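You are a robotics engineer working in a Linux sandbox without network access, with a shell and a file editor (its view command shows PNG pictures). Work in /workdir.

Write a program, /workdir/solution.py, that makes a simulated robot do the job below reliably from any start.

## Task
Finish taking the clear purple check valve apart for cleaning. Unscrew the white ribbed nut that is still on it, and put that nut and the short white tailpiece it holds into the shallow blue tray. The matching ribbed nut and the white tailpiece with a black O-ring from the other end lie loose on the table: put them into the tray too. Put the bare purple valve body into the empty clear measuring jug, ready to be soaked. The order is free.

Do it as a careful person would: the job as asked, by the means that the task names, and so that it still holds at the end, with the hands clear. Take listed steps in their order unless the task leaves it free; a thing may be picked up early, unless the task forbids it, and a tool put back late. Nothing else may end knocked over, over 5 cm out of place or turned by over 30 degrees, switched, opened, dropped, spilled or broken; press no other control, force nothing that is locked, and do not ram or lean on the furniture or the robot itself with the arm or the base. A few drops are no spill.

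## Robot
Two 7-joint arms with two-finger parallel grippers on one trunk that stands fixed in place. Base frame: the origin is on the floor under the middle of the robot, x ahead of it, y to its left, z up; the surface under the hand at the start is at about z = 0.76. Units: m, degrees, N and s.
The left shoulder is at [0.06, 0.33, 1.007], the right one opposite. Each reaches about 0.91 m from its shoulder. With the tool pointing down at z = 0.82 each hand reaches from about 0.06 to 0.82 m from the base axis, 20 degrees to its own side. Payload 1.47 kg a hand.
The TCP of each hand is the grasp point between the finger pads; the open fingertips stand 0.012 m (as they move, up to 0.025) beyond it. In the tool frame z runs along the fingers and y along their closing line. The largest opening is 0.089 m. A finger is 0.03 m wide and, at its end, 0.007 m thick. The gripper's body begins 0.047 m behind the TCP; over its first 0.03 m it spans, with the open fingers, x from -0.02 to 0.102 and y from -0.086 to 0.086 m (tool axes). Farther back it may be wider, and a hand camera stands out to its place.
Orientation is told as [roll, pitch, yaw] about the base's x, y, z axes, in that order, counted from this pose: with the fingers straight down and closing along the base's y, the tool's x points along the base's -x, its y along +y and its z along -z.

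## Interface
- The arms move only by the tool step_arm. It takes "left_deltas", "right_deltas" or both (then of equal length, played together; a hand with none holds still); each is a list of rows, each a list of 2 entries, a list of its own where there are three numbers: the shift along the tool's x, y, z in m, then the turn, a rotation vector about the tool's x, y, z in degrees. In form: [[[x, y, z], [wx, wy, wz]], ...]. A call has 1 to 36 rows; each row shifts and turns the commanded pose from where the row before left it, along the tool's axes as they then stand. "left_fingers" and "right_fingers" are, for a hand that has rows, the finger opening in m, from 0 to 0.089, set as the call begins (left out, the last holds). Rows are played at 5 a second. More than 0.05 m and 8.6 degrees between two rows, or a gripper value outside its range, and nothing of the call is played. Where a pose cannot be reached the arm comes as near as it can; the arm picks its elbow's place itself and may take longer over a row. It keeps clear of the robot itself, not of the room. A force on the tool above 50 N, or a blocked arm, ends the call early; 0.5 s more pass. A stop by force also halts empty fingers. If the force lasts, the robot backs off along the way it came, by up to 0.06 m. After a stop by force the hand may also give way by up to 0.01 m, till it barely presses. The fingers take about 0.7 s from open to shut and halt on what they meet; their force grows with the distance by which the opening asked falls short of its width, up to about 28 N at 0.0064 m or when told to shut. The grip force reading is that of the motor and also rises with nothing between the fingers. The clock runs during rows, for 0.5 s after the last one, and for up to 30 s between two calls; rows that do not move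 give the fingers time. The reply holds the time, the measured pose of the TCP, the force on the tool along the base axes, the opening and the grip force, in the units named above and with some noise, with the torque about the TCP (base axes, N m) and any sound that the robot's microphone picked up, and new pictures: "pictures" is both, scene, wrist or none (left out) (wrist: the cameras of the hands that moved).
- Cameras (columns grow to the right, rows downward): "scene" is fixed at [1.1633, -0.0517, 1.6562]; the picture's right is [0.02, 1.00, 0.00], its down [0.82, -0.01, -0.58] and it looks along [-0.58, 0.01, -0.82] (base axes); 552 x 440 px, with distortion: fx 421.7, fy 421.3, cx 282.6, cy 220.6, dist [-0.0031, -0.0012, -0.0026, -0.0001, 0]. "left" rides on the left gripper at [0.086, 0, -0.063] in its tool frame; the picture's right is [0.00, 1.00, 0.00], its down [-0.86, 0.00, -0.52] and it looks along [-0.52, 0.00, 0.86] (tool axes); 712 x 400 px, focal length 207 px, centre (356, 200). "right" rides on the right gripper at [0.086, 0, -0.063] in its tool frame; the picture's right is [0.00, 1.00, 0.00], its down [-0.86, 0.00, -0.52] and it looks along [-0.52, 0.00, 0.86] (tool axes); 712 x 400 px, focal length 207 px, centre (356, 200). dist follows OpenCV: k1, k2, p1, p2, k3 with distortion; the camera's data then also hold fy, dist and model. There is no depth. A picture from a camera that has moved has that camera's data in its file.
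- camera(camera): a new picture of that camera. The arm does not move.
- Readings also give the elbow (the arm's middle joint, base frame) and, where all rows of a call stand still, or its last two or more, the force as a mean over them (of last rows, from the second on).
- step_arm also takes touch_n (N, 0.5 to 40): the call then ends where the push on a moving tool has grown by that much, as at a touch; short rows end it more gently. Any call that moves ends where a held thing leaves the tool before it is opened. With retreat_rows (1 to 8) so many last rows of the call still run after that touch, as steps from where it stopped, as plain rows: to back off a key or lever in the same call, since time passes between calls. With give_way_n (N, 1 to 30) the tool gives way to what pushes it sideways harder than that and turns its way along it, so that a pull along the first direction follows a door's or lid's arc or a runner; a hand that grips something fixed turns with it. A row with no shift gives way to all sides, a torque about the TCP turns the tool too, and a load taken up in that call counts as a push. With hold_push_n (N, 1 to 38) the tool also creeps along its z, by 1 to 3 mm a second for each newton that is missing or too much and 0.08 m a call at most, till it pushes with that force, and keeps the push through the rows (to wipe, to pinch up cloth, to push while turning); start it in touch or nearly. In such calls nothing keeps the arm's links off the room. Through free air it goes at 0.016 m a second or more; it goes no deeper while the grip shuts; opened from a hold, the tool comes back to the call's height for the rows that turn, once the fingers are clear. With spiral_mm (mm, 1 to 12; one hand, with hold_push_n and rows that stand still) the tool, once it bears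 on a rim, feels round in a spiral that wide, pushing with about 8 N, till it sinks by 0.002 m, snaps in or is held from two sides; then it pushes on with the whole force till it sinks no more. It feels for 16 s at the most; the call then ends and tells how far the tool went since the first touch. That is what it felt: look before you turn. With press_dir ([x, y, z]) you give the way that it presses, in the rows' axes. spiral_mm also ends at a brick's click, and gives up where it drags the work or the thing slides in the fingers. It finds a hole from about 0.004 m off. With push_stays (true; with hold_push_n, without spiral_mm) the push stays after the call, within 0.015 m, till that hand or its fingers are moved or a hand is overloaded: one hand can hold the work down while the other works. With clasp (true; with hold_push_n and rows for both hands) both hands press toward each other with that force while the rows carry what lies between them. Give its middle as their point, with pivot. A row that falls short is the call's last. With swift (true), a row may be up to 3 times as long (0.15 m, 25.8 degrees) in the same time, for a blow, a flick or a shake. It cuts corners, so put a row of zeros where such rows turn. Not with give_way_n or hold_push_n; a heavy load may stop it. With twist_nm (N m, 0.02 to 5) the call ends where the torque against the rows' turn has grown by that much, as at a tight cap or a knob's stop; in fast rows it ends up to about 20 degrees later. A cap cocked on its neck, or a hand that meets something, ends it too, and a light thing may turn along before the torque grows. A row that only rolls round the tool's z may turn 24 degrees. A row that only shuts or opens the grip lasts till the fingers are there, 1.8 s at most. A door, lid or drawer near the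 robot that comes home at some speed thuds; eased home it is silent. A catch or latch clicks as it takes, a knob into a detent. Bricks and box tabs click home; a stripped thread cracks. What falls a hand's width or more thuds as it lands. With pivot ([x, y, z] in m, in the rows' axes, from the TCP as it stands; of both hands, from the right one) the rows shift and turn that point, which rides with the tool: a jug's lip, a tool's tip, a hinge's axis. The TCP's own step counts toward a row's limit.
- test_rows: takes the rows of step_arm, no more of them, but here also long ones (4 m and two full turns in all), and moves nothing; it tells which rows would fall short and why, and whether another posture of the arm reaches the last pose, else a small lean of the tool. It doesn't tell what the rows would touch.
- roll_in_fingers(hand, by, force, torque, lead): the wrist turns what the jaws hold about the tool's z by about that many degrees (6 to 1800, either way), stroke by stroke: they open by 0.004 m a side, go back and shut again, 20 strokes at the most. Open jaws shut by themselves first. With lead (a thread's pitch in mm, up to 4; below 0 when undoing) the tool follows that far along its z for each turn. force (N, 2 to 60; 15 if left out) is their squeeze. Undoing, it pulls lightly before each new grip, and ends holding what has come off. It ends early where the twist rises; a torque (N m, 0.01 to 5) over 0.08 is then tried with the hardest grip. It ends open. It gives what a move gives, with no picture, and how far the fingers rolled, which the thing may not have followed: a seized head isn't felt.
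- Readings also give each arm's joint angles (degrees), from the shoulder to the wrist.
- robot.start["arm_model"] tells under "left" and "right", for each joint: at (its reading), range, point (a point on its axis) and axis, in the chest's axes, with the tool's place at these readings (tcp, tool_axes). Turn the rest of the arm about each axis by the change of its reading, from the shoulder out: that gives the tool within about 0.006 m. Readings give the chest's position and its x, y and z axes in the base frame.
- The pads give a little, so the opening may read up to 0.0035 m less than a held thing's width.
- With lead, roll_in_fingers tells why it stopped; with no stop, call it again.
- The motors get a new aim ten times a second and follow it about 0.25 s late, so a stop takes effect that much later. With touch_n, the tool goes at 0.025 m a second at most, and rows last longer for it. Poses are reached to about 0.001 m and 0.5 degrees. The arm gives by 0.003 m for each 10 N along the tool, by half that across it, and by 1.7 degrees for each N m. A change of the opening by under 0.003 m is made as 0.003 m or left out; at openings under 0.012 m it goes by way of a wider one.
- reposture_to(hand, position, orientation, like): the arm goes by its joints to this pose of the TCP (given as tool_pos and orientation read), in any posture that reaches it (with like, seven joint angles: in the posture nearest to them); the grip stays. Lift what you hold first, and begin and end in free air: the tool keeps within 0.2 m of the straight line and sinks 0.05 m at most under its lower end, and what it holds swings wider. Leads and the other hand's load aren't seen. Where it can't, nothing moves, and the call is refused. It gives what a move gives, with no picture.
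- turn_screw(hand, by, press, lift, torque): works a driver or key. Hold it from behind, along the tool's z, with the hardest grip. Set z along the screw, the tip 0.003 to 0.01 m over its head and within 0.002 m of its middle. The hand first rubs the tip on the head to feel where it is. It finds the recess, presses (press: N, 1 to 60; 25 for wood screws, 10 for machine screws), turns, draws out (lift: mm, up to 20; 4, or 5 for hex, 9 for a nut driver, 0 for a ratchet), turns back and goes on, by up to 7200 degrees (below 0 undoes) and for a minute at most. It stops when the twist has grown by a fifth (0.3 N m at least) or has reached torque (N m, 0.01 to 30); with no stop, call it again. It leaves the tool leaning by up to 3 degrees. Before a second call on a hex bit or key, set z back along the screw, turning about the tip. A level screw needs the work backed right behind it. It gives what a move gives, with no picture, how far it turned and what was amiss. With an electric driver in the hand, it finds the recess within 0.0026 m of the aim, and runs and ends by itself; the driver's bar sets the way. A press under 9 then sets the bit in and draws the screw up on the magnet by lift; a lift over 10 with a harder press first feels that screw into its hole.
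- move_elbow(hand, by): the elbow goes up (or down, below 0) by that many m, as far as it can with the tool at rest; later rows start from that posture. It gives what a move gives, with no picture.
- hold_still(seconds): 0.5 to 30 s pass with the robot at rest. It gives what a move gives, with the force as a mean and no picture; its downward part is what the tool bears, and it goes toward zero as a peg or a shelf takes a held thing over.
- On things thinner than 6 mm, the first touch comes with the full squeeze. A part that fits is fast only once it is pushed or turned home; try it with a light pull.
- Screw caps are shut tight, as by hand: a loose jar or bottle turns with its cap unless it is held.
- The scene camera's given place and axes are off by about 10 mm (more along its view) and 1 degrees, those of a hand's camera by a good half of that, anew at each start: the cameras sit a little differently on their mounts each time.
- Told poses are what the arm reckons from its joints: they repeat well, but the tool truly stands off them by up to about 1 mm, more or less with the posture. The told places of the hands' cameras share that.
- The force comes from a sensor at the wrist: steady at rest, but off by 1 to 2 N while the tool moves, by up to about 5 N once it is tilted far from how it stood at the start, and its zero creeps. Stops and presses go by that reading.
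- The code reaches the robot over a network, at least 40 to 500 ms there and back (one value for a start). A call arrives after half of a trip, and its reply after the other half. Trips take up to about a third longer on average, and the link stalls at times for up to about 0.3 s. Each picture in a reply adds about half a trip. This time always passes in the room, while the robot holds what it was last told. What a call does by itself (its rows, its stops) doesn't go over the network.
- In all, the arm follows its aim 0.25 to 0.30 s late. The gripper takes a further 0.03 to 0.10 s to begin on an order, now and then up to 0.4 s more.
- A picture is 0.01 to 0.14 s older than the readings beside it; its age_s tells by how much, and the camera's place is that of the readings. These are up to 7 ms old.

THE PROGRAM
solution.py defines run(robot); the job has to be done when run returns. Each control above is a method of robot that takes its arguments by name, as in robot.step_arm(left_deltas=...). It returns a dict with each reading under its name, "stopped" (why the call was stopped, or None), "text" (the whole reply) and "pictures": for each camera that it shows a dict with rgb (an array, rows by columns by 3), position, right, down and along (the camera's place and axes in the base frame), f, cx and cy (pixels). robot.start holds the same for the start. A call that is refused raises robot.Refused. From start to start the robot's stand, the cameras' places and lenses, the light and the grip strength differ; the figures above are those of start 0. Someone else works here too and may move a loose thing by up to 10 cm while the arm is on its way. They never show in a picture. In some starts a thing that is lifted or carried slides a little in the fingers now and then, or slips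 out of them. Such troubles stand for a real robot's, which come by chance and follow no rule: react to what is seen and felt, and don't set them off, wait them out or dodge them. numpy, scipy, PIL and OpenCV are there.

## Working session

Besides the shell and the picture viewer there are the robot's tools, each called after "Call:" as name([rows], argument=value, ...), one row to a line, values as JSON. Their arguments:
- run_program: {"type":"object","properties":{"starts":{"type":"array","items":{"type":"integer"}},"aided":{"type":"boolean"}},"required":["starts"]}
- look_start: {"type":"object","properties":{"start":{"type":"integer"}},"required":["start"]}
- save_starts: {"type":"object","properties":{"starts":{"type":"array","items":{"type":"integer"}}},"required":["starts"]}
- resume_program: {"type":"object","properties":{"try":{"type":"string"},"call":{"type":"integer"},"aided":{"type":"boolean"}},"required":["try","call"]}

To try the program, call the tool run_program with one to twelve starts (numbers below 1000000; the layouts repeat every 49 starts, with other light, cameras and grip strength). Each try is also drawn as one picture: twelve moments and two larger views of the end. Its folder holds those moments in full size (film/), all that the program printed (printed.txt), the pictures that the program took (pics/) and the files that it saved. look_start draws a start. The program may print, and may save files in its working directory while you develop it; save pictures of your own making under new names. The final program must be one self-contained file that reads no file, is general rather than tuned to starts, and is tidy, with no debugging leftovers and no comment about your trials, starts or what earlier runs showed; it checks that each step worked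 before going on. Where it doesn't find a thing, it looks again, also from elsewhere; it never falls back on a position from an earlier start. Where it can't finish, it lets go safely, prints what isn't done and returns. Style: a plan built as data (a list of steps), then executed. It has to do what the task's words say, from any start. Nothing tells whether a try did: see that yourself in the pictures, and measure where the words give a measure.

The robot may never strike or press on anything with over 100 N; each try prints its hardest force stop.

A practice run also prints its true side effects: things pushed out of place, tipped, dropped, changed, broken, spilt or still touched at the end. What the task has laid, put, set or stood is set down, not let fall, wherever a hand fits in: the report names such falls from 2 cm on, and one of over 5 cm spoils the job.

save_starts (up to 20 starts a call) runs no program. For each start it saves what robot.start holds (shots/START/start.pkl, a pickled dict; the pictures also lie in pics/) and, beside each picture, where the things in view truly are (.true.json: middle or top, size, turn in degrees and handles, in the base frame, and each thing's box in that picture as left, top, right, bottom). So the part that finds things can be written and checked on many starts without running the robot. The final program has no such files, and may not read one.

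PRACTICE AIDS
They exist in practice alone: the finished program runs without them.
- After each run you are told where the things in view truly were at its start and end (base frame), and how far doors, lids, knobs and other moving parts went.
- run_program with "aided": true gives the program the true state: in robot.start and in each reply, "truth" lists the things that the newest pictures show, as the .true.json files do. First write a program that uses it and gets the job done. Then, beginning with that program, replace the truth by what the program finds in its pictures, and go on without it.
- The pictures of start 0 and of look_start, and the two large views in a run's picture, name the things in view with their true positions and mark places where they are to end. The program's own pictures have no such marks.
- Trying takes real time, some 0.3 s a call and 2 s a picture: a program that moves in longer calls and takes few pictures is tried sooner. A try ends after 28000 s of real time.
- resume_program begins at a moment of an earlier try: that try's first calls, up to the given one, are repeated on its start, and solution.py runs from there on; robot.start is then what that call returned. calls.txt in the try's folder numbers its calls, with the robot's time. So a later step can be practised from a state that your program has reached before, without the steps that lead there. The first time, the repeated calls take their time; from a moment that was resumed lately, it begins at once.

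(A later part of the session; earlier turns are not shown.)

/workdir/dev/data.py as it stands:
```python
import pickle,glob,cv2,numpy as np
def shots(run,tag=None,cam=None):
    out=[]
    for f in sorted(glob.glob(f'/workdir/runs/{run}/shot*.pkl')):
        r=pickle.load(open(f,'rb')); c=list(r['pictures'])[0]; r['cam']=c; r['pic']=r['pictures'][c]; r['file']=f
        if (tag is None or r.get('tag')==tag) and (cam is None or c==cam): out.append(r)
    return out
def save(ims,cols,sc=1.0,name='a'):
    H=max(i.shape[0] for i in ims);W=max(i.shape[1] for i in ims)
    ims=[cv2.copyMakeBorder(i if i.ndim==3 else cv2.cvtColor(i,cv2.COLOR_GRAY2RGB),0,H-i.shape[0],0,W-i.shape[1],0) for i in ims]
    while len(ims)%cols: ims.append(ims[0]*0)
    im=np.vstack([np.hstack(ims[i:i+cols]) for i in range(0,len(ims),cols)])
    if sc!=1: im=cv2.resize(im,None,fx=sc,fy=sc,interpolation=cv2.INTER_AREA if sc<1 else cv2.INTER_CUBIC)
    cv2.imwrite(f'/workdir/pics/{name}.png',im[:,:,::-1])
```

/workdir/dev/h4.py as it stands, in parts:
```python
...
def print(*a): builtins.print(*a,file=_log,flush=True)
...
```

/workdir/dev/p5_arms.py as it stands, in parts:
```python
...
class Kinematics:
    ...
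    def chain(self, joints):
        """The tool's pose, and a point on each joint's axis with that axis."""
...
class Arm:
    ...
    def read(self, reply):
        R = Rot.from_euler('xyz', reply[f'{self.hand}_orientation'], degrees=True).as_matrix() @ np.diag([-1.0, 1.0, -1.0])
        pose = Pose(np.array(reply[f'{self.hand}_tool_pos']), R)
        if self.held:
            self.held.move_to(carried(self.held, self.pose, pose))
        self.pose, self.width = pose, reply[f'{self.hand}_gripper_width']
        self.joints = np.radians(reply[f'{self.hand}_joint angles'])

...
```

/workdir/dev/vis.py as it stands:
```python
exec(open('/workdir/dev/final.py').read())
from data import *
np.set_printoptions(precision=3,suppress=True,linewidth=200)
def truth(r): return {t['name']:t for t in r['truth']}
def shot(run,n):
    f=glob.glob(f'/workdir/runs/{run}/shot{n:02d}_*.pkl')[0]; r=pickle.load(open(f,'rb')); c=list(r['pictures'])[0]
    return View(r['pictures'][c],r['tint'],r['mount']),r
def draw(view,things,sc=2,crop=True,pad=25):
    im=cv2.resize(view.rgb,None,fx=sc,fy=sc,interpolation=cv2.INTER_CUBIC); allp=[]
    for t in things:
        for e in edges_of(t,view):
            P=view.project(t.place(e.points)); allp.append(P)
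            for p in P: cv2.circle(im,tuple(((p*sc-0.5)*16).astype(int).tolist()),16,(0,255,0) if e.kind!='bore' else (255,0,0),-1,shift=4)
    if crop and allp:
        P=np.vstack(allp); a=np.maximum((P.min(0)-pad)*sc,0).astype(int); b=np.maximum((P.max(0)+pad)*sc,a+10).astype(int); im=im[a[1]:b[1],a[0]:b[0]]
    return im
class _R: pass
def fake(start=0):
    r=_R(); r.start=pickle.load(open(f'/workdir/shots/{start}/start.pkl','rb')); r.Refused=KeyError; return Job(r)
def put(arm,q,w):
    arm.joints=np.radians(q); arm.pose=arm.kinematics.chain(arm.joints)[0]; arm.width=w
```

```bash
cd /workdir/dev; cat ../runs/012_start0/log.txt | cut -c1-200 | sed -n 150,330p
```

```text
   #68 pic 21 left
      refit valve [0.501 0.063 0.825] tilt 0 s=0.50 ERR [-0.5 2.2 1.7] (0) by [0.6 4.1 0.0]
   #69 t121.7 l n1 [0.5005 0.1229 0.8167] h-90 t90 F [4.3 -1.7 4.8] T [0.69 0.04 -0.65] w 0.0888 [-66 78 63 124 32 43 -136]  
   #70 t124.8 l n12 [0.5010 0.0669 0.8165] h-90 t90 F [4.4 -1.5 4.6] T [0.67 0.03 -0.65] w 0.0888 [-59 82 65 124 35 35 -138]  
   #71 t126.6 l n1 [0.5009 0.0674 0.8166] h-90 t90 F [4.8 -1.4 4.8] T [0.72 0.07 -0.69] w 0.0604 [-60 82 65 124 35 35 -138]  
STEP the nut is unscrewed and laid in the tray t=126.6 cpu=7
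   #72 t130.7 r n13 [0.5002 0.0625 0.9872] h72 t0 F [-0.3 -0.2 0.4] T [0.02 -0.04 0.01] w 0.08 [18 26 31 83 -14 75 -22]  
   take the nut on the valve cost 0.00 room 54.5
   #73 pic 22 right
   #74 t137.0 r n23 [0.4997 0.0639 0.9834] h-108 t0 F [0.0 -0.3 0.4] T [0.05 0.00 0.01] w 0.08 [39 23 4 84 -1 73 151]  
   take the nut on the valve cost 0.00 room 54.5
   #75 pic 23 right
   #76 t138.5 r n3 [0.5023 0.0591 0.9367] h-108 t0 F [-0.2 0.1 0.6] T [-0.01 -0.02 0.02] w 0.08 [36 24 6 90 -2 66 151]  
   #77 t140.9 r n9 [0.5012 0.0594 0.8923] h-108 t0 F [0.0 0.2 0.3] T [-0.03 0.01 0.02] w 0.08 [37 27 6 93 -3 60 152]  
   reach_for_nut valve [0.502 0.059 0.823] tilt 0 s=0.57 ERR [-0.2 -1.0 -1.1] (0) | nut [0.502 0.059 0.884] tilt 0 s=0.00 ERR [-0.3 -0.6 -1.1] (0)
   #78 t142.8 r n1 [0.5013 0.0594 0.8930] h-108 t0 F [-1.6 -0.9 3.7] T [-0.01 -0.06 -0.03] w 0.0632 [37 27 5 94 -3 60 152]  
   #79 t144.6 r n6 [0.5016 0.0586 0.8927] h-80 t0 F [1.1 0.6 0.5] T [-0.04 -0.05 -0.86] w 0.062 [33 27 10 94 -5 60 124]  
   #80 t148.1 r n14 [0.5013 0.0609 0.8951] h-168 t0 F [1.1 5.4 -1.8] T [-0.01 -0.01 -0.01] w 0.0628 [-2 40 57 92 -36 68 -129]  
   #81 t149.5 r n7 [0.5008 0.0597 0.8954] h-168 t0 F [0.2 1.0 -0.7] T [-0.19 -0.14 0.06] w 0.0628 [-2 40 57 92 -36 68 -129] STOP 
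   #82 t150.5 r n1 [0.5010 0.0588 0.8955] h-168 t0 F [-0.1 0.1 0.5] T [-0.01 -0.03 0.00] w 0.0748 [-1 40 57 92 -36 68 -129]  
   #83 t154.0 r n14 [0.5012 0.0584 0.8962] h-108 t0 F [0.3 -0.4 0.5] T [0.06 0.04 -0.01] w 0.0748 [38 26 4 94 -2 60 151]  
   #84 t155.8 r n1 [0.5009 0.0594 0.8965] h-108 t0 F [-1.7 0.7 3.0] T [0.06 -0.03 0.00] w 0.0628 [38 26 4 94 -2 60 151]  
   #85 t157.7 r n6 [0.5010 0.0594 0.8967] h-78 t0 F [-1.7 -0.4 3.7] T [0.02 -0.08 -0.05] w 0.0628 [34 26 9 94 -5 60 123]  
   #86 t161.2 r n14 [0.5009 0.0596 0.8993] h-168 t0 F [-2.6 3.5 0.6] T [-0.22 -0.11 -0.02] w 0.0628 [-1 39 56 92 -34 68 -130]  
   #87 t162.7 r n7 [0.5008 0.0593 0.9000] h-168 t0 F [-1.1 1.2 -0.4] T [-0.31 -0.12 0.06] w 0.0628 [-1 39 56 92 -34 68 -130] STOP 
   #88 t163.8 r n1 [0.5018 0.0594 0.9001] h-168 t0 F [-0.3 0.1 0.6] T [-0.01 -0.06 0.01] w 0.0748 [-1 39 56 91 -34 68 -130]  
   #89 t167.2 r n14 [0.5013 0.0589 0.8979] h-108 t0 F [-0.2 0.1 0.3] T [-0.03 -0.05 0.00] w 0.0748 [38 26 4 93 -2 60 151]  
   #90 t169.0 r n1 [0.5008 0.0594 0.8979] h-108 t0 F [-0.3 -0.1 0.7] T [-0.01 -0.02 0.00] w 0.0628 [38 26 4 93 -2 60 151]  
   #91 t170.9 r n6 [0.5010 0.0597 0.8980] h-78 t0 F [-0.3 -0.2 0.9] T [-0.02 -0.02 -0.04] w 0.0628 [34 26 9 94 -5 60 122]  
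   #92 t174.3 r n14 [0.5010 0.0596 0.9003] h-168 t0 F [-1.2 -0.3 -0.1] T [-0.15 -0.26 -0.01] w 0.0628 [-1 39 55 92 -34 68 -130]  
   #93 t175.8 r n7 [0.5009 0.0592 0.9015] h-168 t0 F [-0.2 1.3 -1.6] T [-0.37 -0.05 0.06] w 0.0628 [-1 38 55 92 -34 68 -130] STOP 
   #94 t176.9 r n1 [0.5014 0.0592 0.9019] h-168 t0 F [-0.3 -0.1 0.0] T [0.00 -0.06 0.01] w 0.0744 [-0 38 55 92 -34 68 -130]  
   #95 t180.4 r n14 [0.5008 0.0598 0.9009] h-108 t0 F [-0.2 0.5 0.7] T [-0.07 -0.04 0.01] w 0.0744 [38 26 4 93 -2 61 151]  
   #96 t182.0 r n1 [0.5011 0.0597 0.9007] h-108 t0 F [-0.3 0.5 0.7] T [-0.04 -0.06 -0.05] w 0.0628 [38 26 4 93 -2 61 151]  
   #97 t183.8 r n6 [0.5009 0.0596 0.9010] h-78 t0 F [-0.6 0.7 1.3] T [0.09 -0.07 -0.04] w 0.0628 [34 26 9 93 -5 61 122]  
   #98 t187.3 r n14 [0.5011 0.0591 0.9033] h-168 t0 F [-0.4 -1.9 1.1] T [0.34 -0.06 -0.05] w 0.0628 [-0 38 55 91 -33 68 -130]  
   #99 t188.9 r n7 [0.5013 0.0588 0.9050] h-168 t0 F [0.2 0.7 -1.0] T [-0.36 -0.15 0.07] w 0.0628 [-0 38 55 91 -33 68 -130] STOP 
   #100 t190.4 r n1 [0.5013 0.0591 0.9053] h-168 t0 F [-0.4 0.1 0.4] T [-0.01 -0.06 0.01] w 0.0744 [-0 38 55 91 -33 68 -130]  
   #101 t193.9 r n14 [0.5012 0.0601 0.9022] h-108 t0 F [-0.7 0.1 0.5] T [-0.03 -0.11 0.02] w 0.0744 [38 26 4 93 -2 61 151]  
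   #102 t195.5 r n1 [0.5015 0.0597 0.9024] h-108 t0 F [-0.8 0.0 1.0] T [-0.01 -0.07 0.01] w 0.0628 [38 26 4 93 -2 62 151]  
   #103 t197.5 r n6 [0.5010 0.0598 0.9026] h-78 t0 F [-0.6 0.0 0.8] T [0.00 -0.05 -0.06] w 0.0628 [35 26 8 93 -5 61 122]  
   #104 t200.9 r n14 [0.5017 0.0594 0.9055] h-168 t0 F [-0.5 -0.8 0.2] T [-0.01 -0.09 0.01] w 0.0628 [0 37 54 92 -32 68 -131]  
   #105 t203.0 r n7 [0.5016 0.0595 0.9151] h-168 t0 F [-0.1 -0.1 0.4] T [0.00 -0.02 0.01] w 0.0628 [0 37 54 91 -31 69 -131]  
   #106 t203.9 r n1 [0.5016 0.0596 0.9151] h-168 t0 F [-0.2 0.2 0.3] T [-0.04 -0.05 0.01] w 0.0628 [0 37 54 91 -31 69 -131]  
   #107 t205.5 r n5 [0.5011 0.0593 0.9636] h-168 t0 F [-0.5 0.1 -0.1] T [-0.03 -0.08 0.01] w 0.0628 [-0 35 57 86 -30 75 -132]  
TROUBLE Trouble('the right arm has no clear way to a place in the tray')
   #108 t207.1 r n2 [0.5020 0.0592 0.9839] h-168 t0 F [-0.5 0.2 0.2] T [-0.04 -0.08 0.00] w 0.0628 [0 34 57 83 -29 78 -133]  
   #109 t208.8 r n2 [0.4379 0.0683 0.9831] h-168 t0 F [-0.2 -0.1 -0.1] T [0.00 -0.04 0.02] w 0.0628 [-3 26 62 94 -24 74 -129]  
   #110 t211.7 r n11 [0.3603 0.0803 0.8224] h112 t0 F [-0.9 -0.3 0.1] T [0.04 -0.14 0.01] w 0.0628 [14 25 43 118 -24 46 -41]  
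   take a free place cost 2.83 room 5.0
      moved clear check valve [0.502, 0.06, 0.824] -> [0.501, 0.059, 0.828] 0
      moved outlet tailpiece [0.502, 0.06, 0.903] -> [0.501, 0.059, 0.907] 180
      moved outlet union nut [0.502, 0.06, 0.885] -> [0.36, 0.081, 0.818] 1
   #111 pic 24 right
   see_load nut [0.360 0.082 0.818] tilt 1 s=0.58 ERR [-0.3 0.9 0.2] (1) sup 0.58
   #112 t214.5 r n4 [0.3615 0.0798 0.8195] h142 t1 F [-0.5 0.2 0.1] T [-0.04 -0.07 0.00] w 0.0628 [8 27 48 118 -27 46 -70]  
   take a free place cost 3.83 room 5.0
   #113 t216.2 r n5 [0.3611 0.0778 0.7981] h142 t1 F [-0.4 0.0 0.3] T [-0.01 -0.07 0.01] w 0.0628 [10 30 46 118 -30 44 -68]  
   #114 t218.7 r n14 [0.3620 0.0783 0.7811] h142 t1 F [-0.1 0.5 1.3] T [-0.06 -0.05 0.01] w 0.0628 [11 32 44 118 -32 42 -66] STOP 
   #115 t220.2 r n1 [0.3622 0.0793 0.7811] h142 t1 F [-0.4 0.2 0.6] T [-0.04 -0.07 0.00] w 0.0888 [11 32 44 118 -32 42 -67]  
   #116 t221.4 r n3 [0.3610 0.0788 0.8359] h142 t1 F [-0.4 0.2 0.7] T [-0.05 -0.08 0.01] w 0.0888 [7 26 49 117 -25 49 -71]  
   #117 t222.3 r n1 [0.3612 0.0788 0.8359] h142 t1 F [-0.3 0.2 0.6] T [-0.04 -0.06 0.02] w 0.0888 [7 26 49 117 -25 49 -71]  
   #118 t223.6 r n3 [0.3613 0.0786 0.8911] h142 t1 F [-0.3 0.0 0.4] T [-0.02 -0.05 0.00] w 0.0888 [4 20 54 114 -18 56 -75]  
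   #119 t225.0 l n4 [0.5001 0.0634 0.8169] h-90 t90 F [4.2 -1.2 4.6] T [0.71 0.01 -0.63] w 0.0604 [-59 82 65 124 35 34 -138] STOP 
   #120 t226.1 l n1 [0.5000 0.0634 0.8168] h-90 t90 F [4.1 -1.3 4.7] T [0.68 0.04 -0.60] w 0.0744 [-59 82 65 125 35 34 -138]  
   #121 t227.3 l n3 [0.4995 0.1188 0.8169] h-90 t90 F [4.3 -1.4 4.6] T [0.66 0.03 -0.64] w 0.0744 [-66 79 63 125 32 42 -136]  
STEP every nut that is off the valve lies in the tray t=227.3 cpu=10
   #122 t229.0 l n4 [0.4100 0.2445 0.8166] h-90 t90 F [4.2 -1.5 4.3] T [0.62 0.03 -0.63] w 0.0884 [-88 67 57 135 24 58 -138]  
   #123 t232.0 l n12 [0.3009 0.4013 1.0998] h-60 t0 F [0.4 0.2 -0.2] T [-0.03 0.04 0.02] w 0.0884 [-146 53 153 130 -21 99 -47]  
   take its parking place cost 0.00 room 157.6
   #124 t234.4 r n8 [0.3597 0.0381 0.8794] h88 t31 F [-1.1 -0.5 0.4] T [0.03 -0.14 -0.06] w 0.0888 [-15 -2 62 141 56 27 -89]  
   take a viewpoint cost 0.00 room 54.2
      moved clear check valve [0.501, 0.059, 0.828] -> [0.501, 0.058, 0.823] 0
      moved outlet tailpiece [0.501, 0.059, 0.907] -> [0.5, 0.058, 0.903] 180
      moved outlet union nut [0.36, 0.081, 0.818] -> [0.362, 0.079, 0.774] 0
   #125 pic 25 right
   look_for_ring nut [0.362 0.079 0.774] tilt 0 s=0.99 ERR [-0.4 0.1 0.5] (0)
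   #126 t236.8 r n6 [0.3618 0.0795 0.8457] h54 t0 F [-0.6 0.0 0.7] T [0.00 -0.10 0.01] w 0.0888 [16 21 40 117 -18 48 12]  
   take the nut cost 0.00 room 13.8
   #127 pic 26 right
      refit nut [0.362 0.079 0.774] tilt 0 s=0.73 ERR [0.0 0.1 0.5] (0) by [0.4 -0.0 0.0]
   #128 t240.1 r n12 [0.3611 0.0791 0.7867] h54 t0 F [-0.5 -0.2 0.3] T [0.02 -0.09 -0.01] w 0.0888 [20 28 35 119 -24 41 16]  
   #129 t241.9 r n1 [0.3612 0.0790 0.7870] h54 t0 F [-0.6 -0.2 0.4] T [0.04 -0.09 0.00] w 0.0628 [20 27 35 119 -24 40 16]  
   #130 t243.5 r n5 [0.3609 0.0792 0.8369] h54 t0 F [-0.3 -0.2 0.1] T [0.02 -0.05 0.00] w 0.0628 [17 21 39 118 -18 47 13]  
TROUBLE Trouble('the right arm has no clear way to a place in the tray')
   #131 t244.8 r n2 [0.3610 0.0790 0.8571] h54 t0 F [-0.8 0.1 0.1] T [-0.02 -0.13 0.01] w 0.0628 [16 19 40 117 -16 49 11]  
   #132 t247.2 r n8 [0.4403 0.1790 0.8269] h111 t0 F [-0.5 -0.1 0.2] T [0.01 -0.07 0.01] w 0.0628 [24 49 42 81 -34 63 -39]  
   take a free place cost 2.69 room 5.0
      moved outlet union nut [0.362, 0.079, 0.774] -> [0.44, 0.18, 0.815] 0
   #133 pic 27 right
   see_load nut [0.441 0.180 0.814] tilt 0 s=0.73 ERR [0.7 -0.3 -0.6] (0) sup 0.45
   #134 t248.3 r n1 [0.4393 0.1799 0.8268] h112 t0 F [-0.4 -0.2 0.1] T [0.02 -0.07 0.01] w 0.0628 [24 49 42 81 -34 63 -40]  
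   take a free place cost 2.69 room 5.0
   #135 t249.8 r n4 [0.4396 0.1787 0.8078] h111 t0 F [-0.9 0.1 0.4] T [-0.03 -0.14 0.00] w 0.0628 [24 50 41 82 -35 61 -39]  
   #136 t252.7 r n15 [0.4398 0.1792 0.7870] h111 t0 F [-0.5 0.0 0.9] T [-0.02 -0.07 0.01] w 0.0628 [25 52 40 82 -36 59 -39] STOP 
   #137 t253.7 r n1 [0.4398 0.1792 0.7869] h111 t0 F [-0.6 0.0 0.6] T [-0.01 -0.11 0.01] w 0.0888 [25 52 40 82 -36 59 -39]  
   #138 t255.0 r n3 [0.4397 0.1784 0.8415] h111 t0 F [-0.5 0.0 0.5] T [-0.01 -0.09 0.01] w 0.0888 [24 47 42 81 -33 64 -40]  
STEP every nut that is off the valve lies in the tray t=255.0 cpu=11
   #139 t258.6 r n13 [0.4014 0.1675 0.8764] h18 t31 F [-1.4 -0.5 0.1] T [0.04 -0.17 0.01] w 0.0888 [45 21 16 114 -52 32 82]  
   take a viewpoint cost 0.70 room 68.6
      moved outlet union nut [0.44, 0.18, 0.815] -> [0.44, 0.179, 0.774] 0
   #140 pic 28 right
   look_for_ring nut [0.440 0.179 0.774] tilt 0 s=1.00 ERR [0.3 -0.0 0.5] (0)
   #141 t261.4 r n6 [0.4406 0.1795 0.8465] h53 t0 F [-0.2 -0.2 0.2] T [0.02 -0.04 0.00] w 0.0888 [31 44 32 80 -24 63 13]  
   take the nut cost 0.00 room 13.8
   #142 pic 29 right
      refit nut [0.440 0.179 0.774] tilt 0 s=0.71 ERR [-0.1 0.4 0.5] (0) by [-0.4 0.4 0.0]
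   #143 t264.9 r n13 [0.4405 0.1791 0.7869] h53 t0 F [-0.1 0.3 0.5] T [-0.05 -0.02 0.01] w 0.0888 [31 48 31 83 -28 56 16]  
   #144 t266.7 r n1 [0.4406 0.1790 0.7872] h53 t0 F [0.0 0.1 0.5] T [-0.03 -0.01 0.01] w 0.0632 [31 48 31 83 -28 56 16]  
   #145 t268.4 r n5 [0.4405 0.1790 0.8375] h53 t0 F [-0.6 0.3 0.1] T [-0.06 -0.10 0.01] w 0.0632 [30 44 32 82 -25 61 14]  
TROUBLE Trouble('the right arm has no clear way to a place in the tray')
   #146 t269.7 r n2 [0.4405 0.1793 0.8570] h53 t0 F [-0.1 0.2 0.4] T [-0.05 -0.02 0.01] w 0.0632 [30 43 33 81 -24 63 14]  
   #147 t272.3 r n8 [0.4406 0.1806 0.8274] h111 t0 F [-0.3 0.0 0.2] T [0.00 -0.04 0.01] w 0.0632 [24 49 43 81 -35 63 -39]  
   take a free place cost 2.69 room 5.0
      moved outlet union nut [0.44, 0.179, 0.774] -> [0.441, 0.18, 0.815] 0
   #148 pic 30 right
   see_load nut [0.440 0.180 0.815] tilt 0 s=0.71 ERR [-1.1 0.1 -0.3] (0) sup 0.50
   #149 t273.5 r n1 [0.4407 0.1804 0.8274] h111 t0 F [-0.4 0.0 0.1] T [0.00 -0.07 0.01] w 0.0632 [24 49 43 81 -35 63 -39]  
   take a free place cost 2.69 room 5.0
   #150 t275.2 r n5 [0.4413 0.1804 0.8074] h112 t0 F [-0.2 0.0 0.3] T [-0.01 -0.05 0.01] w 0.0632 [24 51 42 82 -36 61 -39]  
   #151 t278.0 r n15 [0.4407 0.1807 0.7871] h111 t1 F [-0.5 0.4 1.1] T [-0.05 -0.03 0.00] w 0.0632 [24 52 41 82 -36 58 -38] STOP 
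   #152 t279.1 r n1 [0.4407 0.1807 0.7870] h111 t1 F [-0.3 0.0 0.6] T [-0.02 -0.04 0.01] w 0.0888 [24 52 41 82 -36 58 -38]  
   #153 t280.4 r n3 [0.4410 0.1803 0.8416] h111 t1 F [0.1 0.1 0.6] T [-0.03 0.01 0.00] w 0.0888 [23 48 43 81 -33 64 -40]  
STEP every nut that is off the valve lies in the tray t=280.4 cpu=13
   #154 t283.9 r n13 [0.4022 0.1674 0.8767] h18 t31 F [-0.3 -0.7 0.5] T [0.05 -0.04 0.04] w 0.0888 [44 21 16 114 -53 32 83]  
   take a viewpoint cost 0.70 room 69.0
      moved outlet union nut [0.441, 0.18, 0.815] -> [0.441, 0.181, 0.774] 0
   #155 pic 31 right
   look_for_ring nut [0.441 0.180 0.774] tilt 0 s=1.00 ERR [0.3 -0.8 0.5] (0)
   #156 t286.5 r n6 [0.4410 0.1805 0.8466] h53 t0 F [0.0 0.2 0.4] T [-0.04 -0.01 0.01] w 0.0888 [30 45 34 80 -26 64 14]  
   take the nut cost 0.00 room 13.8
   #157 pic 32 right
      refit nut [0.441 0.180 0.774] tilt 0 s=0.71 ERR [0.3 -0.6 0.5] (0) by [0.0 0.1 0.0]
   #158 t289.9 r n13 [0.4407 0.1807 0.7861] h53 t0 F [-0.3 0.0 0.5] T [-0.01 -0.06 0.01] w 0.0888 [31 49 31 82 -28 57 16]  
   #159 t291.8 r n1 [0.4404 0.1805 0.7867] h53 t0 F [-0.3 0.0 0.5] T [-0.02 -0.05 0.01] w 0.0632 [31 49 31 82 -28 57 16]  
   #160 t293.4 r n5 [0.4402 0.1803 0.8362] h53 t0 F [-0.4 -0.2 -0.4] T [0.02 -0.06 0.01] w 0.0632 [30 45 33 80 -26 62 14]  
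TROUBLE Trouble('the right arm has no clear way to a place in the tray')
   #161 t294.7 r n2 [0.4406 0.1809 0.8569] h53 t0 F [-0.5 0.1 0.0] T [-0.03 -0.08 0.01] w 0.0632 [30 44 33 79 -25 64 14]  
   #162 t297.0 r n8 [0.4388 0.1793 0.8262] h111 t0 F [-0.3 -0.2 0.2] T [0.02 -0.06 0.01] w 0.0632 [24 49 43 81 -36 64 -39]  
   take a free place cost 2.69 room 5.0
      moved outlet union nut [0.441, 0.181, 0.774] -> [0.439, 0.179, 0.809] 0
   #163 pic 33 right
   see_load nut [0.439 0.180 0.814] tilt 0 s=0.71 ERR [0.4 0.9 5.0] (0) sup 0.09
   #164 t298.3 r n1 [0.4400 0.1794 0.8272] h112 t0 F [-0.4 0.1 0.1] T [-0.03 -0.08 0.01] w 0.0632 [23 49 43 81 -35 63 -39]  
   take a free place cost 2.69 room 5.0
   #165 t299.9 r n5 [0.4392 0.1793 0.8058] h111 t0 F [-0.4 -0.1 -0.1] T [0.01 -0.07 0.02] w 0.0632 [24 51 42 81 -36 62 -38]  
   #166 t302.3 r n14 [0.4392 0.1794 0.7916] h111 t0 F [-0.3 0.2 0.7] T [0.01 -0.03 0.01] w 0.0632 [25 52 41 82 -37 60 -38] STOP 
   #167 t303.7 r n1 [0.4393 0.1794 0.7915] h111 t0 F [-0.1 0.0 0.3] T [-0.02 -0.04 0.01] w 0.0888 [25 52 41 82 -37 60 -38]  
   #168 t304.9 r n3 [0.4392 0.1788 0.8470] h111 t0 F [-0.6 -0.1 0.5] T [-0.02 -0.10 0.01] w 0.0888 [24 47 43 80 -34 66 -40]  
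STEP every nut that is off the valve lies in the tray t=304.9 cpu=14
   #169 t306.6 r n5 [0.4388 0.1392 0.8809] h89 t31 F [-0.9 -0.6 0.3] T [0.03 -0.12 -0.06] w 0.0888 [-9 35 59 117 -17 22 -34]  
   take a viewpoint cost 0.00 room 13.0
      moved outlet union nut [0.439, 0.179, 0.809] -> [0.439, 0.18, 0.774] 0
   #170 pic 34 right
   look_for_ring nut [0.440 0.179 0.774] tilt 0 s=1.00 ERR [0.8 -1.0 0.5] (0)
   #171 t309.1 r n6 [0.4400 0.1792 0.8465] h53 t0 F [-0.6 -0.1 0.6] T [0.00 -0.09 0.00] w 0.0888 [31 43 31 81 -24 62 13]  
   take the nut cost 0.00 room 13.8
   #172 pic 35 right
      refit nut [0.440 0.179 0.774] tilt 0 s=0.73 ERR [0.7 -0.6 0.5] (0) by [-0.1 0.3 0.0]
   #173 t312.6 r n13 [0.4396 0.1797 0.7863] h54 t0 F [-0.3 0.1 0.7] T [-0.03 -0.06 0.01] w 0.0888 [32 48 29 83 -25 56 14]  
   #174 t314.4 r n1 [0.4399 0.1797 0.7868] h54 t0 F [-0.3 0.1 0.7] T [-0.02 -0.07 0.01] w 0.0632 [32 48 29 83 -25 56 14]  
   #175 t316.1 r n5 [0.4403 0.1795 0.8370] h54 t0 F [-0.5 -0.2 -0.1] T [0.01 -0.07 -0.01] w 0.0632 [30 44 32 81 -25 62 13]  
TROUBLE Trouble('the right arm has no clear way to a place in the tray')
   #176 t317.4 r n2 [0.4405 0.1794 0.8568] h54 t0 F [-0.2 -0.3 0.0] T [0.04 -0.05 0.02] w 0.0632 [30 43 33 80 -24 64 13]  
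   #177 t319.7 r n8 [0.4392 0.1807 0.8262] h111 t0 F [-0.6 -0.3 0.3] T [0.04 -0.11 0.00] w 0.0632 [25 49 40 80 -33 63 -40]  
   take a free place cost 2.69 room 5.0
      moved outlet union nut [0.439, 0.18, 0.774] -> [0.44, 0.18, 0.814] 0
   #178 pic 36 right
   see_load nut [0.439 0.180 0.814] tilt 0 s=0.73 ERR [-0.6 0.4 -0.1] (0) sup 0.53
   #179 t320.9 r n1 [0.4407 0.1794 0.8277] h111 t0 F [-0.5 -0.3 0.0] T [0.03 -0.08 0.01] w 0.0632 [25 48 40 81 -33 63 -40]  
   take a free place cost 2.69 room 5.0
   #180 t322.6 r n5 [0.4388 0.1808 0.8056] h111 t0 F [-0.5 -0.4 -0.1] T [0.05 -0.08 0.01] w 0.0632 [26 50 40 81 -34 61 -40]  
   #181 t325.4 r n14 [0.4405 0.1804 0.7869] h111 t0 F [-0.5 -0.1 1.2] T [-0.02 -0.10 0.00] w 0.0632 [26 52 39 81 -34 60 -40] STOP 
   #182 t326.7 r n1 [0.4405 0.1804 0.7868] h111 t0 F [-0.3 0.0 0.5] T [-0.01 -0.05 0.01] w 0.0888 [26 52 39 81 -34 60 -40]  
   #183 t327.9 r n3 [0.4406 0.1795 0.8417] h111 t1 F [-0.3 -0.5 0.7] T [0.06 -0.07 0.00] w 0.0888 [25 47 41 80 -32 65 -41]  
STEP every nut that is off the valve lies in the tray t=327.9 cpu=15
   #184 t331.4 r n13 [0.4012 0.1675 0.8762] h18 t31 F [-0.8 -0.7 0.5] T [0.06 -0.09 0.04] w 0.0888 [46 20 14 114 -52 32 82]  
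   take a viewpoint cost 0.70 room 68.5
      moved outlet union nut [0.44, 0.18, 0.814] -> [0.441, 0.18, 0.774] 0
   #185 pic 37 right
   look_for_ring nut [0.441 0.180 0.774] tilt 0 s=1.00 ERR [0.4 -0.3 0.5] (0)
```

```bash
cd /workdir/dev; cat > lay.py <<'E'
import numpy as np
from scipy.optimize import minimize
H=np.array([81.5,56.5])
def rect(c,a,half,th):
    u=np.array([np.cos(a),np.sin(a)]); v=np.array([-u[1],u[0]])
    return [(c+s*u*(half+th/2),u,v,th/2) for s in (1,-1)]
def dpt(r,p):
    c,u,v,t=r; d=p-c; return np.hypot(max(abs(d@u)-t,0),max(abs(d@v)-15,0))
def corners(r):
    c,u,v,t=r; return [c+a*u*t+b*v*15 for a in (1,-1) for b in (1,-1)]
def cons(x,order,delta):
    P=x[:8].reshape(4,2); A=x[8:12]; out=[]
    R=[31.5 if k=='n' else 24.6 for k in order]
    for i in range(4):
        out+=list(H-np.abs(P[i])-R[i])
        rs=rect(P[i],A[i],(R[i] if order[i]!='T' else 20.8)+delta,7)
        for j in range(i):
            out.append(np.linalg.norm(P[i]-P[j])-R[i]-R[j])
            for r in rect(P[i],A[i],(R[i] if order[i]!='T' else 20.8)+delta,8): out.append(dpt(r,P[j])-R[j])
        if order[i]=='n':
            for r in rs:
                for c in corners(r): out+=list(H+0.5-np.abs(c))
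    return np.array(out)-x[12]
rng=np.random.default_rng(0)
for order in ('ntnT','nntT','tnnT'):
  for delta in (2.5,4):
    res=[]
    for k in range(40):
        x=np.r_[(rng.uniform(-1,1,(4,2))*[50,25]).ravel(),rng.uniform(0,np.pi,4),0]
        r=minimize(lambda x:-x[12],x,constraints=dict(type='ineq',fun=cons,args=(order,delta)),method='SLSQP',options=dict(maxiter=80))
        if cons(r.x,order,delta).min()>-0.01: res.append(r.x)
    res.sort(key=lambda x:-x[12]); seen=[]
    for x in res:
        if all(abs(x[12]-s)>0.03 for s in seen) and len(seen)<3:
            seen.append(x[12]); print(order,delta,round(x[12],2),x[:8].reshape(4,2).round(1).tolist(),(np.degrees(x[8:12])%180).round())
E
time python3 lay.py
```

```text
ntnT 2.5 2.91 [[24.5, -22.1], [54.0, 29.0], [-24.5, 22.1], [-54.0, -29.0]] [ 20. 145.  24. 130.]
ntnT 2.5 2.69 [[25.8, -22.3], [-4.4, 29.2], [-47.3, -11.0], [54.2, 29.2]] [178. 176. 117. 180.]
ntnT 2.5 2.3 [[47.7, -13.7], [-54.6, 29.6], [-28.6, -22.7], [8.5, 29.6]] [ 90. 104. 178.   9.]
ntnT 4 2.91 [[-24.5, 22.1], [54.0, 29.0], [24.5, -22.1], [-54.0, -29.0]] [154.  25.  14. 117.]
ntnT 4 2.73 [[-25.6, -22.3], [2.9, 29.2], [47.3, -9.5], [-54.2, 29.2]] [ 26. 128.  64.  62.]
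ntnT 4 2.65 [[-47.4, 8.0], [-1.9, -29.3], [26.2, 22.4], [54.3, -29.3]] [113.  71. 154.  62.]
nntT 2.5 2.91 [[24.5, -22.1], [-24.5, 22.1], [-54.0, -29.0], [54.0, 29.0]] [174.   8. 120.   3.]
nntT 2.5 2.42 [[-47.6, -13.4], [27.8, -22.6], [1.1, 29.5], [54.5, 29.5]] [ 90. 173. 174. 128.]
nntT 2.5 1.41 [[35.9, 23.6], [-48.6, 12.2], [-10.1, -30.5], [55.5, -30.5]] [165. 117.  76.  49.]
nntT 4 2.91 [[-24.5, 22.1], [24.5, -22.1], [54.0, 29.0], [-54.0, -29.0]] [174.   7. 130. 135.]
nntT 4 2.39 [[-28.0, 22.6], [37.8, 15.3], [-1.5, -29.5], [-54.5, -29.5]] [155.  41. 174. 128.]
nntT 4 1.99 [[15.0, 23.0], [-30.9, -23.0], [-54.9, 29.9], [54.9, -29.9]] [  0. 169. 171. 127.]
tnnT 2.5 2.93 [[5.3, -29.0], [-24.3, 22.1], [47.1, 12.8], [-54.0, -29.0]] [ 36. 166.  91. 118.]
tnnT 2.5 2.72 [[2.9, -29.2], [47.3, 9.4], [-25.7, 22.3], [-54.2, -29.2]] [128. 101.  27. 132.]
tnnT 2.5 2.19 [[54.7, 29.7], [-47.8, -13.6], [29.4, -22.8], [-8.8, 29.7]] [100.  91.  18. 126.]
tnnT 4 2.91 [[54.0, -29.0], [-24.5, -22.1], [24.5, 22.1], [-54.0, 29.0]] [108. 179. 173. 177.]
tnnT 4 2.86 [[4.5, -29.0], [-24.8, 22.1], [47.1, 11.6], [-54.0, -29.0]] [125. 167.  90. 122.]
tnnT 4 2.65 [[-1.9, -29.3], [-47.4, 8.0], [26.2, 22.4], [54.3, -29.3]] [  9.  72. 154.  58.]
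real	0m40.402s
user	0m39.833s
sys	0m0.099s
```

```bash
cd /workdir/dev; grep -n "STEP\| l n" ../runs/012_start0/log.txt | cut -c1-200 | tail -60; cat ../runs/012_start0/printed.txt | tail; ls ../runs/012_start0 | head -80 | tr '\n' ' '
```

```text
1:STEP the tray, the jug, the valve and its loose parts are found t=0 cpu=0
10:STEP the left camera is calibrated t=0 cpu=2
13:   #3 t12.1 l n28 [0.5997 -0.1376 0.9260] h39 t15 F [0.1 0.6 -1.1] T [-0.07 -0.04 -0.02] w 0.0888 [50 64 -16 28 -1 87 82]  
16:   #5 t14.5 l n7 [0.5455 -0.1310 0.9189] h-11 t35 F [2.1 0.9 -0.9] T [-0.11 0.18 -0.09] w 0.0888 [67 27 -23 103 -24 25 57]  
19:   #7 t18.0 l n9 [0.5865 -0.1025 0.8316] h-76 t31 F [1.8 -0.7 1.2] T [0.17 0.26 -0.12] w 0.0888 [7 43 34 98 -2 22 -46]  
22:   #9 t20.2 l n6 [0.5948 -0.1449 0.9265] h-121 t15 F [0.7 0.2 0.4] T [-0.01 0.09 -0.02] w 0.0888 [30 68 34 23 -16 90 -79]  
26:STEP the right camera is calibrated t=20.2 cpu=2
27:   #11 t25.7 l n17 [0.3006 0.3982 1.1026] h-60 t0 F [0.0 -0.1 -0.1] T [0.01 0.00 0.00] w 0.0888 [-24 -44 5 131 3 93 -80]  
42:STEP every nut that is off the valve lies in the tray t=39.1 cpu=3
76:STEP every tailpiece that is off the valve lies in the tray t=64.6 cpu=5
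111:STEP the valve stands on its bare end t=90.0 cpu=6
114:   #53 t97.5 l n13 [0.6596 0.0918 0.9642] h-59 t31 F [2.5 -0.3 0.8] T [0.08 0.36 -0.15] w 0.0888 [-8 21 29 102 17 36 -54]  
124:   #55 t101.5 l n8 [0.6759 0.0564 0.8595] h-114 t0 F [0.3 0.0 -0.1] T [-0.01 0.05 0.00] w 0.0888 [11 49 22 65 -18 69 -82]  
128:   #57 t105.0 l n13 [0.6762 0.0566 0.7937] h-114 t0 F [0.1 -0.1 -0.3] T [0.01 0.02 0.00] w 0.0888 [11 54 21 67 -19 62 -81]  
129:   #58 t106.8 l n1 [0.6763 0.0570 0.7942] h-114 t0 F [0.2 -0.1 -0.2] T [-0.01 0.02 0.01] w 0.0604 [11 54 21 67 -19 62 -81]  
130:   #59 t108.5 l n5 [0.6755 0.0568 0.8441] h-114 t0 F [0.1 0.2 -2.6] T [0.04 -0.01 0.00] w 0.0604 [11 51 22 65 -18 68 -82]  
131:   #60 t111.8 l n12 [0.4997 0.0633 0.8549] h-90 t90 F [4.3 -1.3 2.5] T [0.71 0.04 -0.64] w 0.0604 [-61 78 70 128 38 33 -136]  
138:   #62 t113.1 l n1 [0.4994 0.0636 0.8553] h-89 t88 F [3.8 -1.5 2.1] T [0.67 0.05 -0.58] w 0.0604 [-61 76 70 128 38 32 -136]  
140:   #63 t114.5 l n4 [0.4996 0.0637 0.8358] h-90 t88 F [4.5 -1.4 2.2] T [0.67 0.06 -0.65] w 0.0604 [-60 78 68 127 37 32 -137]  
141:   #64 t117.2 l n14 [0.4996 0.0629 0.8170] h-89 t88 F [4.9 -1.9 4.4] T [0.61 0.04 -0.64] w 0.0604 [-59 80 66 126 36 32 -138] STOP 
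142:   #65 t118.5 l n1 [0.5000 0.0639 0.8171] h-89 t88 F [4.4 -1.4 4.5] T [0.65 0.06 -0.64] w 0.0888 [-59 80 66 126 36 33 -138]  
143:   #66 t119.8 l n3 [0.4991 0.1183 0.8189] h-89 t88 F [4.4 -1.6 4.5] T [0.65 0.06 -0.66] w 0.0888 [-66 76 64 126 33 40 -136]  
144:STEP the valve is held while its nut is on it t=119.8 cpu=7
145:   #67 t120.6 l n1 [0.4996 0.1184 0.8165] h-89 t90 F [4.3 -1.6 4.7] T [0.69 0.04 -0.63] w 0.0888 [-66 78 63 125 33 41 -137]  
152:   #69 t121.7 l n1 [0.5005 0.1229 0.8167] h-90 t90 F [4.3 -1.7 4.8] T [0.69 0.04 -0.65] w 0.0888 [-66 78 63 124 32 43 -136]  
153:   #70 t124.8 l n12 [0.5010 0.0669 0.8165] h-90 t90 F [4.4 -1.5 4.6] T [0.67 0.03 -0.65] w 0.0888 [-59 82 65 124 35 35 -138]  
154:   #71 t126.6 l n1 [0.5009 0.0674 0.8166] h-90 t90 F [4.8 -1.4 4.8] T [0.72 0.07 -0.69] w 0.0604 [-60 82 65 124 35 35 -138]  
155:STEP the nut is unscrewed and laid in the tray t=126.6 cpu=7
213:   #119 t225.0 l n4 [0.5001 0.0634 0.8169] h-90 t90 F [4.2 -1.2 4.6] T [0.71 0.01 -0.63] w 0.0604 [-59 82 65 124 35 34 -138] STOP 
214:   #120 t226.1 l n1 [0.5000 0.0634 0.8168] h-90 t90 F [4.1 -1.3 4.7] T [0.68 0.04 -0.60] w 0.0744 [-59 82 65 125 35 34 -138]  
215:   #121 t227.3 l n3 [0.4995 0.1188 0.8169] h-90 t90 F [4.3 -1.4 4.6] T [0.66 0.03 -0.64] w 0.0744 [-66 79 63 125 32 42 -136]  
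216:STEP every nut that is off the valve lies in the tray t=227.3 cpu=10
217:   #122 t229.0 l n4 [0.4100 0.2445 0.8166] h-90 t90 F [4.2 -1.5 4.3] T [0.62 0.03 -0.63] w 0.0884 [-88 67 57 135 24 58 -138]  
218:   #123 t232.0 l n12 [0.3009 0.4013 1.0998] h-60 t0 F [0.4 0.2 -0.2] T [-0.03 0.04 0.02] w 0.0884 [-146 53 153 130 -21 99 -47]  
247:STEP every nut that is off the valve lies in the tray t=255.0 cpu=11
273:STEP every nut that is off the valve lies in the tray t=280.4 cpu=13
299:STEP every nut that is off the valve lies in the tray t=304.9 cpu=14
325:STEP every nut that is off the valve lies in the tray t=327.9 cpu=15
351:STEP every nut that is off the valve lies in the tray t=352.5 cpu=16
377:STEP every nut that is off the valve lies in the tray t=377.3 cpu=17
403:STEP every nut that is off the valve lies in the tray t=402.0 cpu=18
429:STEP every nut that is off the valve lies in the tray t=426.7 cpu=20
455:STEP the tailpiece is lifted off and laid in the tray t=451.4 cpu=21
493:STEP the bare body is in the jug t=475.6 cpu=22
496:   #277 t483.1 l n16 [0.7956 0.0503 1.0106] h-21 t31 F [2.3 0.5 -0.8] T [-0.09 0.23 -0.08] w 0.0884 [-144 -48 150 56 28 50 -12]  
501:   #279 t485.9 l n9 [0.4686 0.1173 0.9195] h-62 t65 F [4.2 -0.6 2.2] T [0.29 0.42 -0.44] w 0.0796 [-132 10 146 151 107 41 -143]  
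505:   #281 t489.6 l n14 [0.4989 0.0615 0.8905] h-61 t65 F [4.7 -0.9 2.2] T [0.29 0.45 -0.48] w 0.0796 [-126 -5 146 142 120 45 -146]  
506:   #282 t491.4 l n1 [0.4989 0.0613 0.8905] h-61 t65 F [4.5 -0.9 2.3] T [0.31 0.45 -0.48] w 0.0512 [-126 -5 146 142 120 45 -146]  
507:   #283 t493.9 l n5 [0.4981 0.0609 0.9393] h-61 t65 F [4.6 -0.9 0.8] T [0.34 0.47 -0.49] w 0.0512 [-123 4 145 142 113 37 -139]  
508:   #284 t496.0 l n7 [0.7698 0.0526 0.9316] h-22 t65 F [4.0 0.5 -0.7] T [0.01 0.37 -0.24] w 0.0512 [-130 -45 147 83 141 11 -119]  
514:   #286 t498.0 l n4 [0.7696 0.0519 1.0520] h-22 t65 F [4.0 0.2 -1.0] T [0.00 0.32 -0.22] w 0.0512 [-126 -36 144 85 99 7 -80]  
515:   #287 t499.9 l n4 [0.8957 0.0030 1.0503] h-21 t65 F [4.2 0.6 -1.4] T [-0.03 0.33 -0.25] w 0.0512 [-150 -78 126 19 67 27 -16]  
516:   #288 t500.9 l n1 [0.8945 0.0007 1.0525] h-21 t65 F [4.0 0.3 -1.1] T [0.00 0.34 -0.22] w 0.0512 [-150 -77 128 20 65 26 -15]  
518:   #289 t506.8 l n26 [0.8951 0.0010 0.9239] h-22 t65 F [3.9 0.7 -0.8] T [-0.01 0.36 -0.26] w 0.0512 [-149 -82 150 29 58 10 -29]  
519:   #290 t509.5 l n10 [0.8949 0.0004 0.9017] h-22 t65 F [4.4 0.1 1.3] T [0.11 0.42 -0.25] w 0.0512 [-150 -86 149 23 56 10 -25]  
520:   #291 t510.6 l n1 [0.8950 0.0005 0.9017] h-22 t65 F [5.3 0.0 3.1] T [0.06 0.41 -0.25] w 0.0572 [-150 -87 149 23 56 10 -25]  
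521:   #292 t512.0 l n3 [0.8956 0.0015 0.9558] h-22 t65 F [4.2 0.5 1.0] T [0.01 0.40 -0.26] w 0.0576 [-144 -83 125 29 84 18 -31]  
522:   #293 t514.1 l n5 [0.7875 0.0425 1.0116] h-22 t31 F [2.1 0.5 0.2] T [-0.07 0.28 -0.08] w 0.0888 [-129 -59 114 56 63 61 -22]  
537:STEP a last look at the tray is taken t=514.1 cpu=23
538:   #295 t518.8 l n16 [0.3007 0.4009 1.0971] h-60 t1 F [0.5 0.2 0.1] T [-0.04 0.08 0.00] w 0.0888 [-56 -49 22 131 17 96 -99]  
Trouble on the way to "every nut that is off the valve lies in the tray": the right arm has no clear way to a place in the tray
Trouble on the way to "every nut that is off the valve lies in the tray": the right arm has no clear way to a place in the tray
Trouble on the way to "every nut that is off the valve lies in the tray": the right arm has no clear way to a place in the tray
Trouble on the way to "every nut that is off the valve lies in the tray": the right arm has no clear way to a place in the tray
Trouble on the way to "every nut that is off the valve lies in the tray": the right arm has no clear way to a place in the tray
Trouble on the way to "every nut that is off the valve lies in the tray": the right arm has no clear way to a place in the tray
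Trouble on the way to "every nut that is off the valve lies in the tray": the right arm has no clear way to a place in the tray
Trouble on the way to "every nut that is off the valve lies in the tray": the right arm has no clear way to a place in the tray
Trouble on the way to "every nut that is off the valve lies in the tray": the right arm has no clear way to a place in the tray
Not done: every nut that is off the valve lies in the tray
calls.txt film film.png log.txt pics printed.txt shot01_left.pkl shot02_left.pkl shot03_left.pkl shot04_left.pkl shot05_left.pkl shot06_right.pkl shot07_right.pkl shot08_right.pkl shot09_right.pkl shot10_right.pkl shot11_right.pkl shot12_right.pkl shot13_right.pkl shot14_right.pkl shot15_right.pkl shot16_right.pkl shot17_right.pkl shot18_left.pkl shot19_left.pkl shot20_left.pkl shot21_left.pkl shot22_right.pkl shot23_right.pkl shot24_right.pkl shot25_right.pkl shot26_right.pkl shot27_right.pkl shot28_right.pkl shot29_right.pkl shot30_right.pkl shot31_right.pkl shot32_right.pkl shot33_right.pkl shot34_right.pkl shot35_right.pkl shot36_right.pkl shot37_right.pkl shot38_right.pkl shot39_right.pkl shot40_right.pkl shot41_right.pkl shot42_right.pkl shot43_right.pkl shot44_right.pkl shot45_right.pkl shot46_right.pkl shot47_right.pkl shot48_right.pkl shot49_right.pkl shot50_right.pkl shot51_right.pkl shot52_right.pkl shot53_right.pkl shot54_right.pkl shot55_left.pkl shot56_left.pkl shot57_left.pkl shot58_left.pkl shot59_right.pkl solution.py 
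```

```bash
cd /workdir/dev; cat > t13.py <<'E'
exec(open('vis.py').read())
j=fake(0)
for arm in (j.left,j.right):
    print(np.degrees(arm.kinematics.low),np.degrees(arm.kinematics.high))
for q in ([46.5, -17.9, -10.0, 103.6, -3.2, 94.1, -143.4],[11,54,21,67,-19,62,-81],[-61,78,70,128,38,33,-136],[-88,67,57,135,24,58,-138],[-146,53,153,130,-21,99,-47],[-126,-5,146,142,120,45,-146],[-150,-86,149,23,56,10,-25]):
    t,P,A=j.left.kinematics.chain(np.radians(q)); print(q,'tool',t.p,'sh',P[1],'elbow',P[3],'wrist',P[5])
E
python3 t13.py; grep -h " l n" ../runs/01[01]*/log.txt | head -0; ls ../runs/010_start6 ../runs/011_start0 | head -30
```

```text
[-172. -113. -172.    0. -172.  -92. -172.] [172. 115. 172. 178. 172. 175. 172.]
[-172. -113. -172.    0. -172.  -92. -172.] [172. 115. 172. 178. 172. 175. 172.]
[46.5, -17.9, -10.0, 103.6, -3.2, 94.1, -143.4] tool [0.371 0.123 1.156] sh [0.06  0.33  1.007] elbow [0.039 0.366 1.302] wrist [0.31  0.168 1.403]
[11, 54, 21, 67, -19, 62, -81] tool [0.679 0.057 0.798] sh [0.06  0.33  1.007] elbow [0.318 0.261 1.14 ] wrist [0.614 0.099 1.045]
[-61, 78, 70, 128, 38, 33, -136] tool [0.499 0.06  0.858] sh [0.06  0.33  1.007] elbow [0.244 0.56  1.05 ] wrist [0.445 0.307 0.913]
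[-88, 67, 57, 135, 24, 58, -138] tool [0.412 0.245 0.815] sh [0.06  0.33  1.007] elbow [0.114 0.609 1.095] wrist [0.359 0.491 0.873]
[-146, 53, 153, 130, -21, 99, -47] tool [0.301 0.397 1.1  ] sh [0.06  0.33  1.007] elbow [-0.097  0.465  1.221] wrist [0.227 0.417 1.346]
[-126, -5, 146, 142, 120, 45, -146] tool [0.501 0.063 0.893] sh [0.06  0.33  1.007] elbow [0.125 0.291 1.295] wrist [0.368 0.215 1.054]
[-150, -86, 149, 23, 56, 10, -25] tool [ 0.894 -0.007  0.912] sh [0.06  0.33  1.007] elbow [0.33  0.206 0.982] wrist [0.647 0.059 0.953]
../runs/010_start6:
calls.txt
film
film.png
log.txt
pics
printed.txt
shot01_left.pkl
shot02_left.pkl
shot03_left.pkl
shot04_left.pkl
shot05_left.pkl
shot06_left.pkl
shot07_left.pkl
shot08_right.pkl
shot09_right.pkl
shot10_right.pkl
shot11_right.pkl
shot12_right.pkl
shot13_right.pkl
shot14_right.pkl
shot15_right.pkl
shot16_right.pkl
shot17_right.pkl
shot18_right.pkl
shot19_right.pkl
shot20_right.pkl
shot21_right.pkl
shot22_right.pkl
shot23_right.pkl
```

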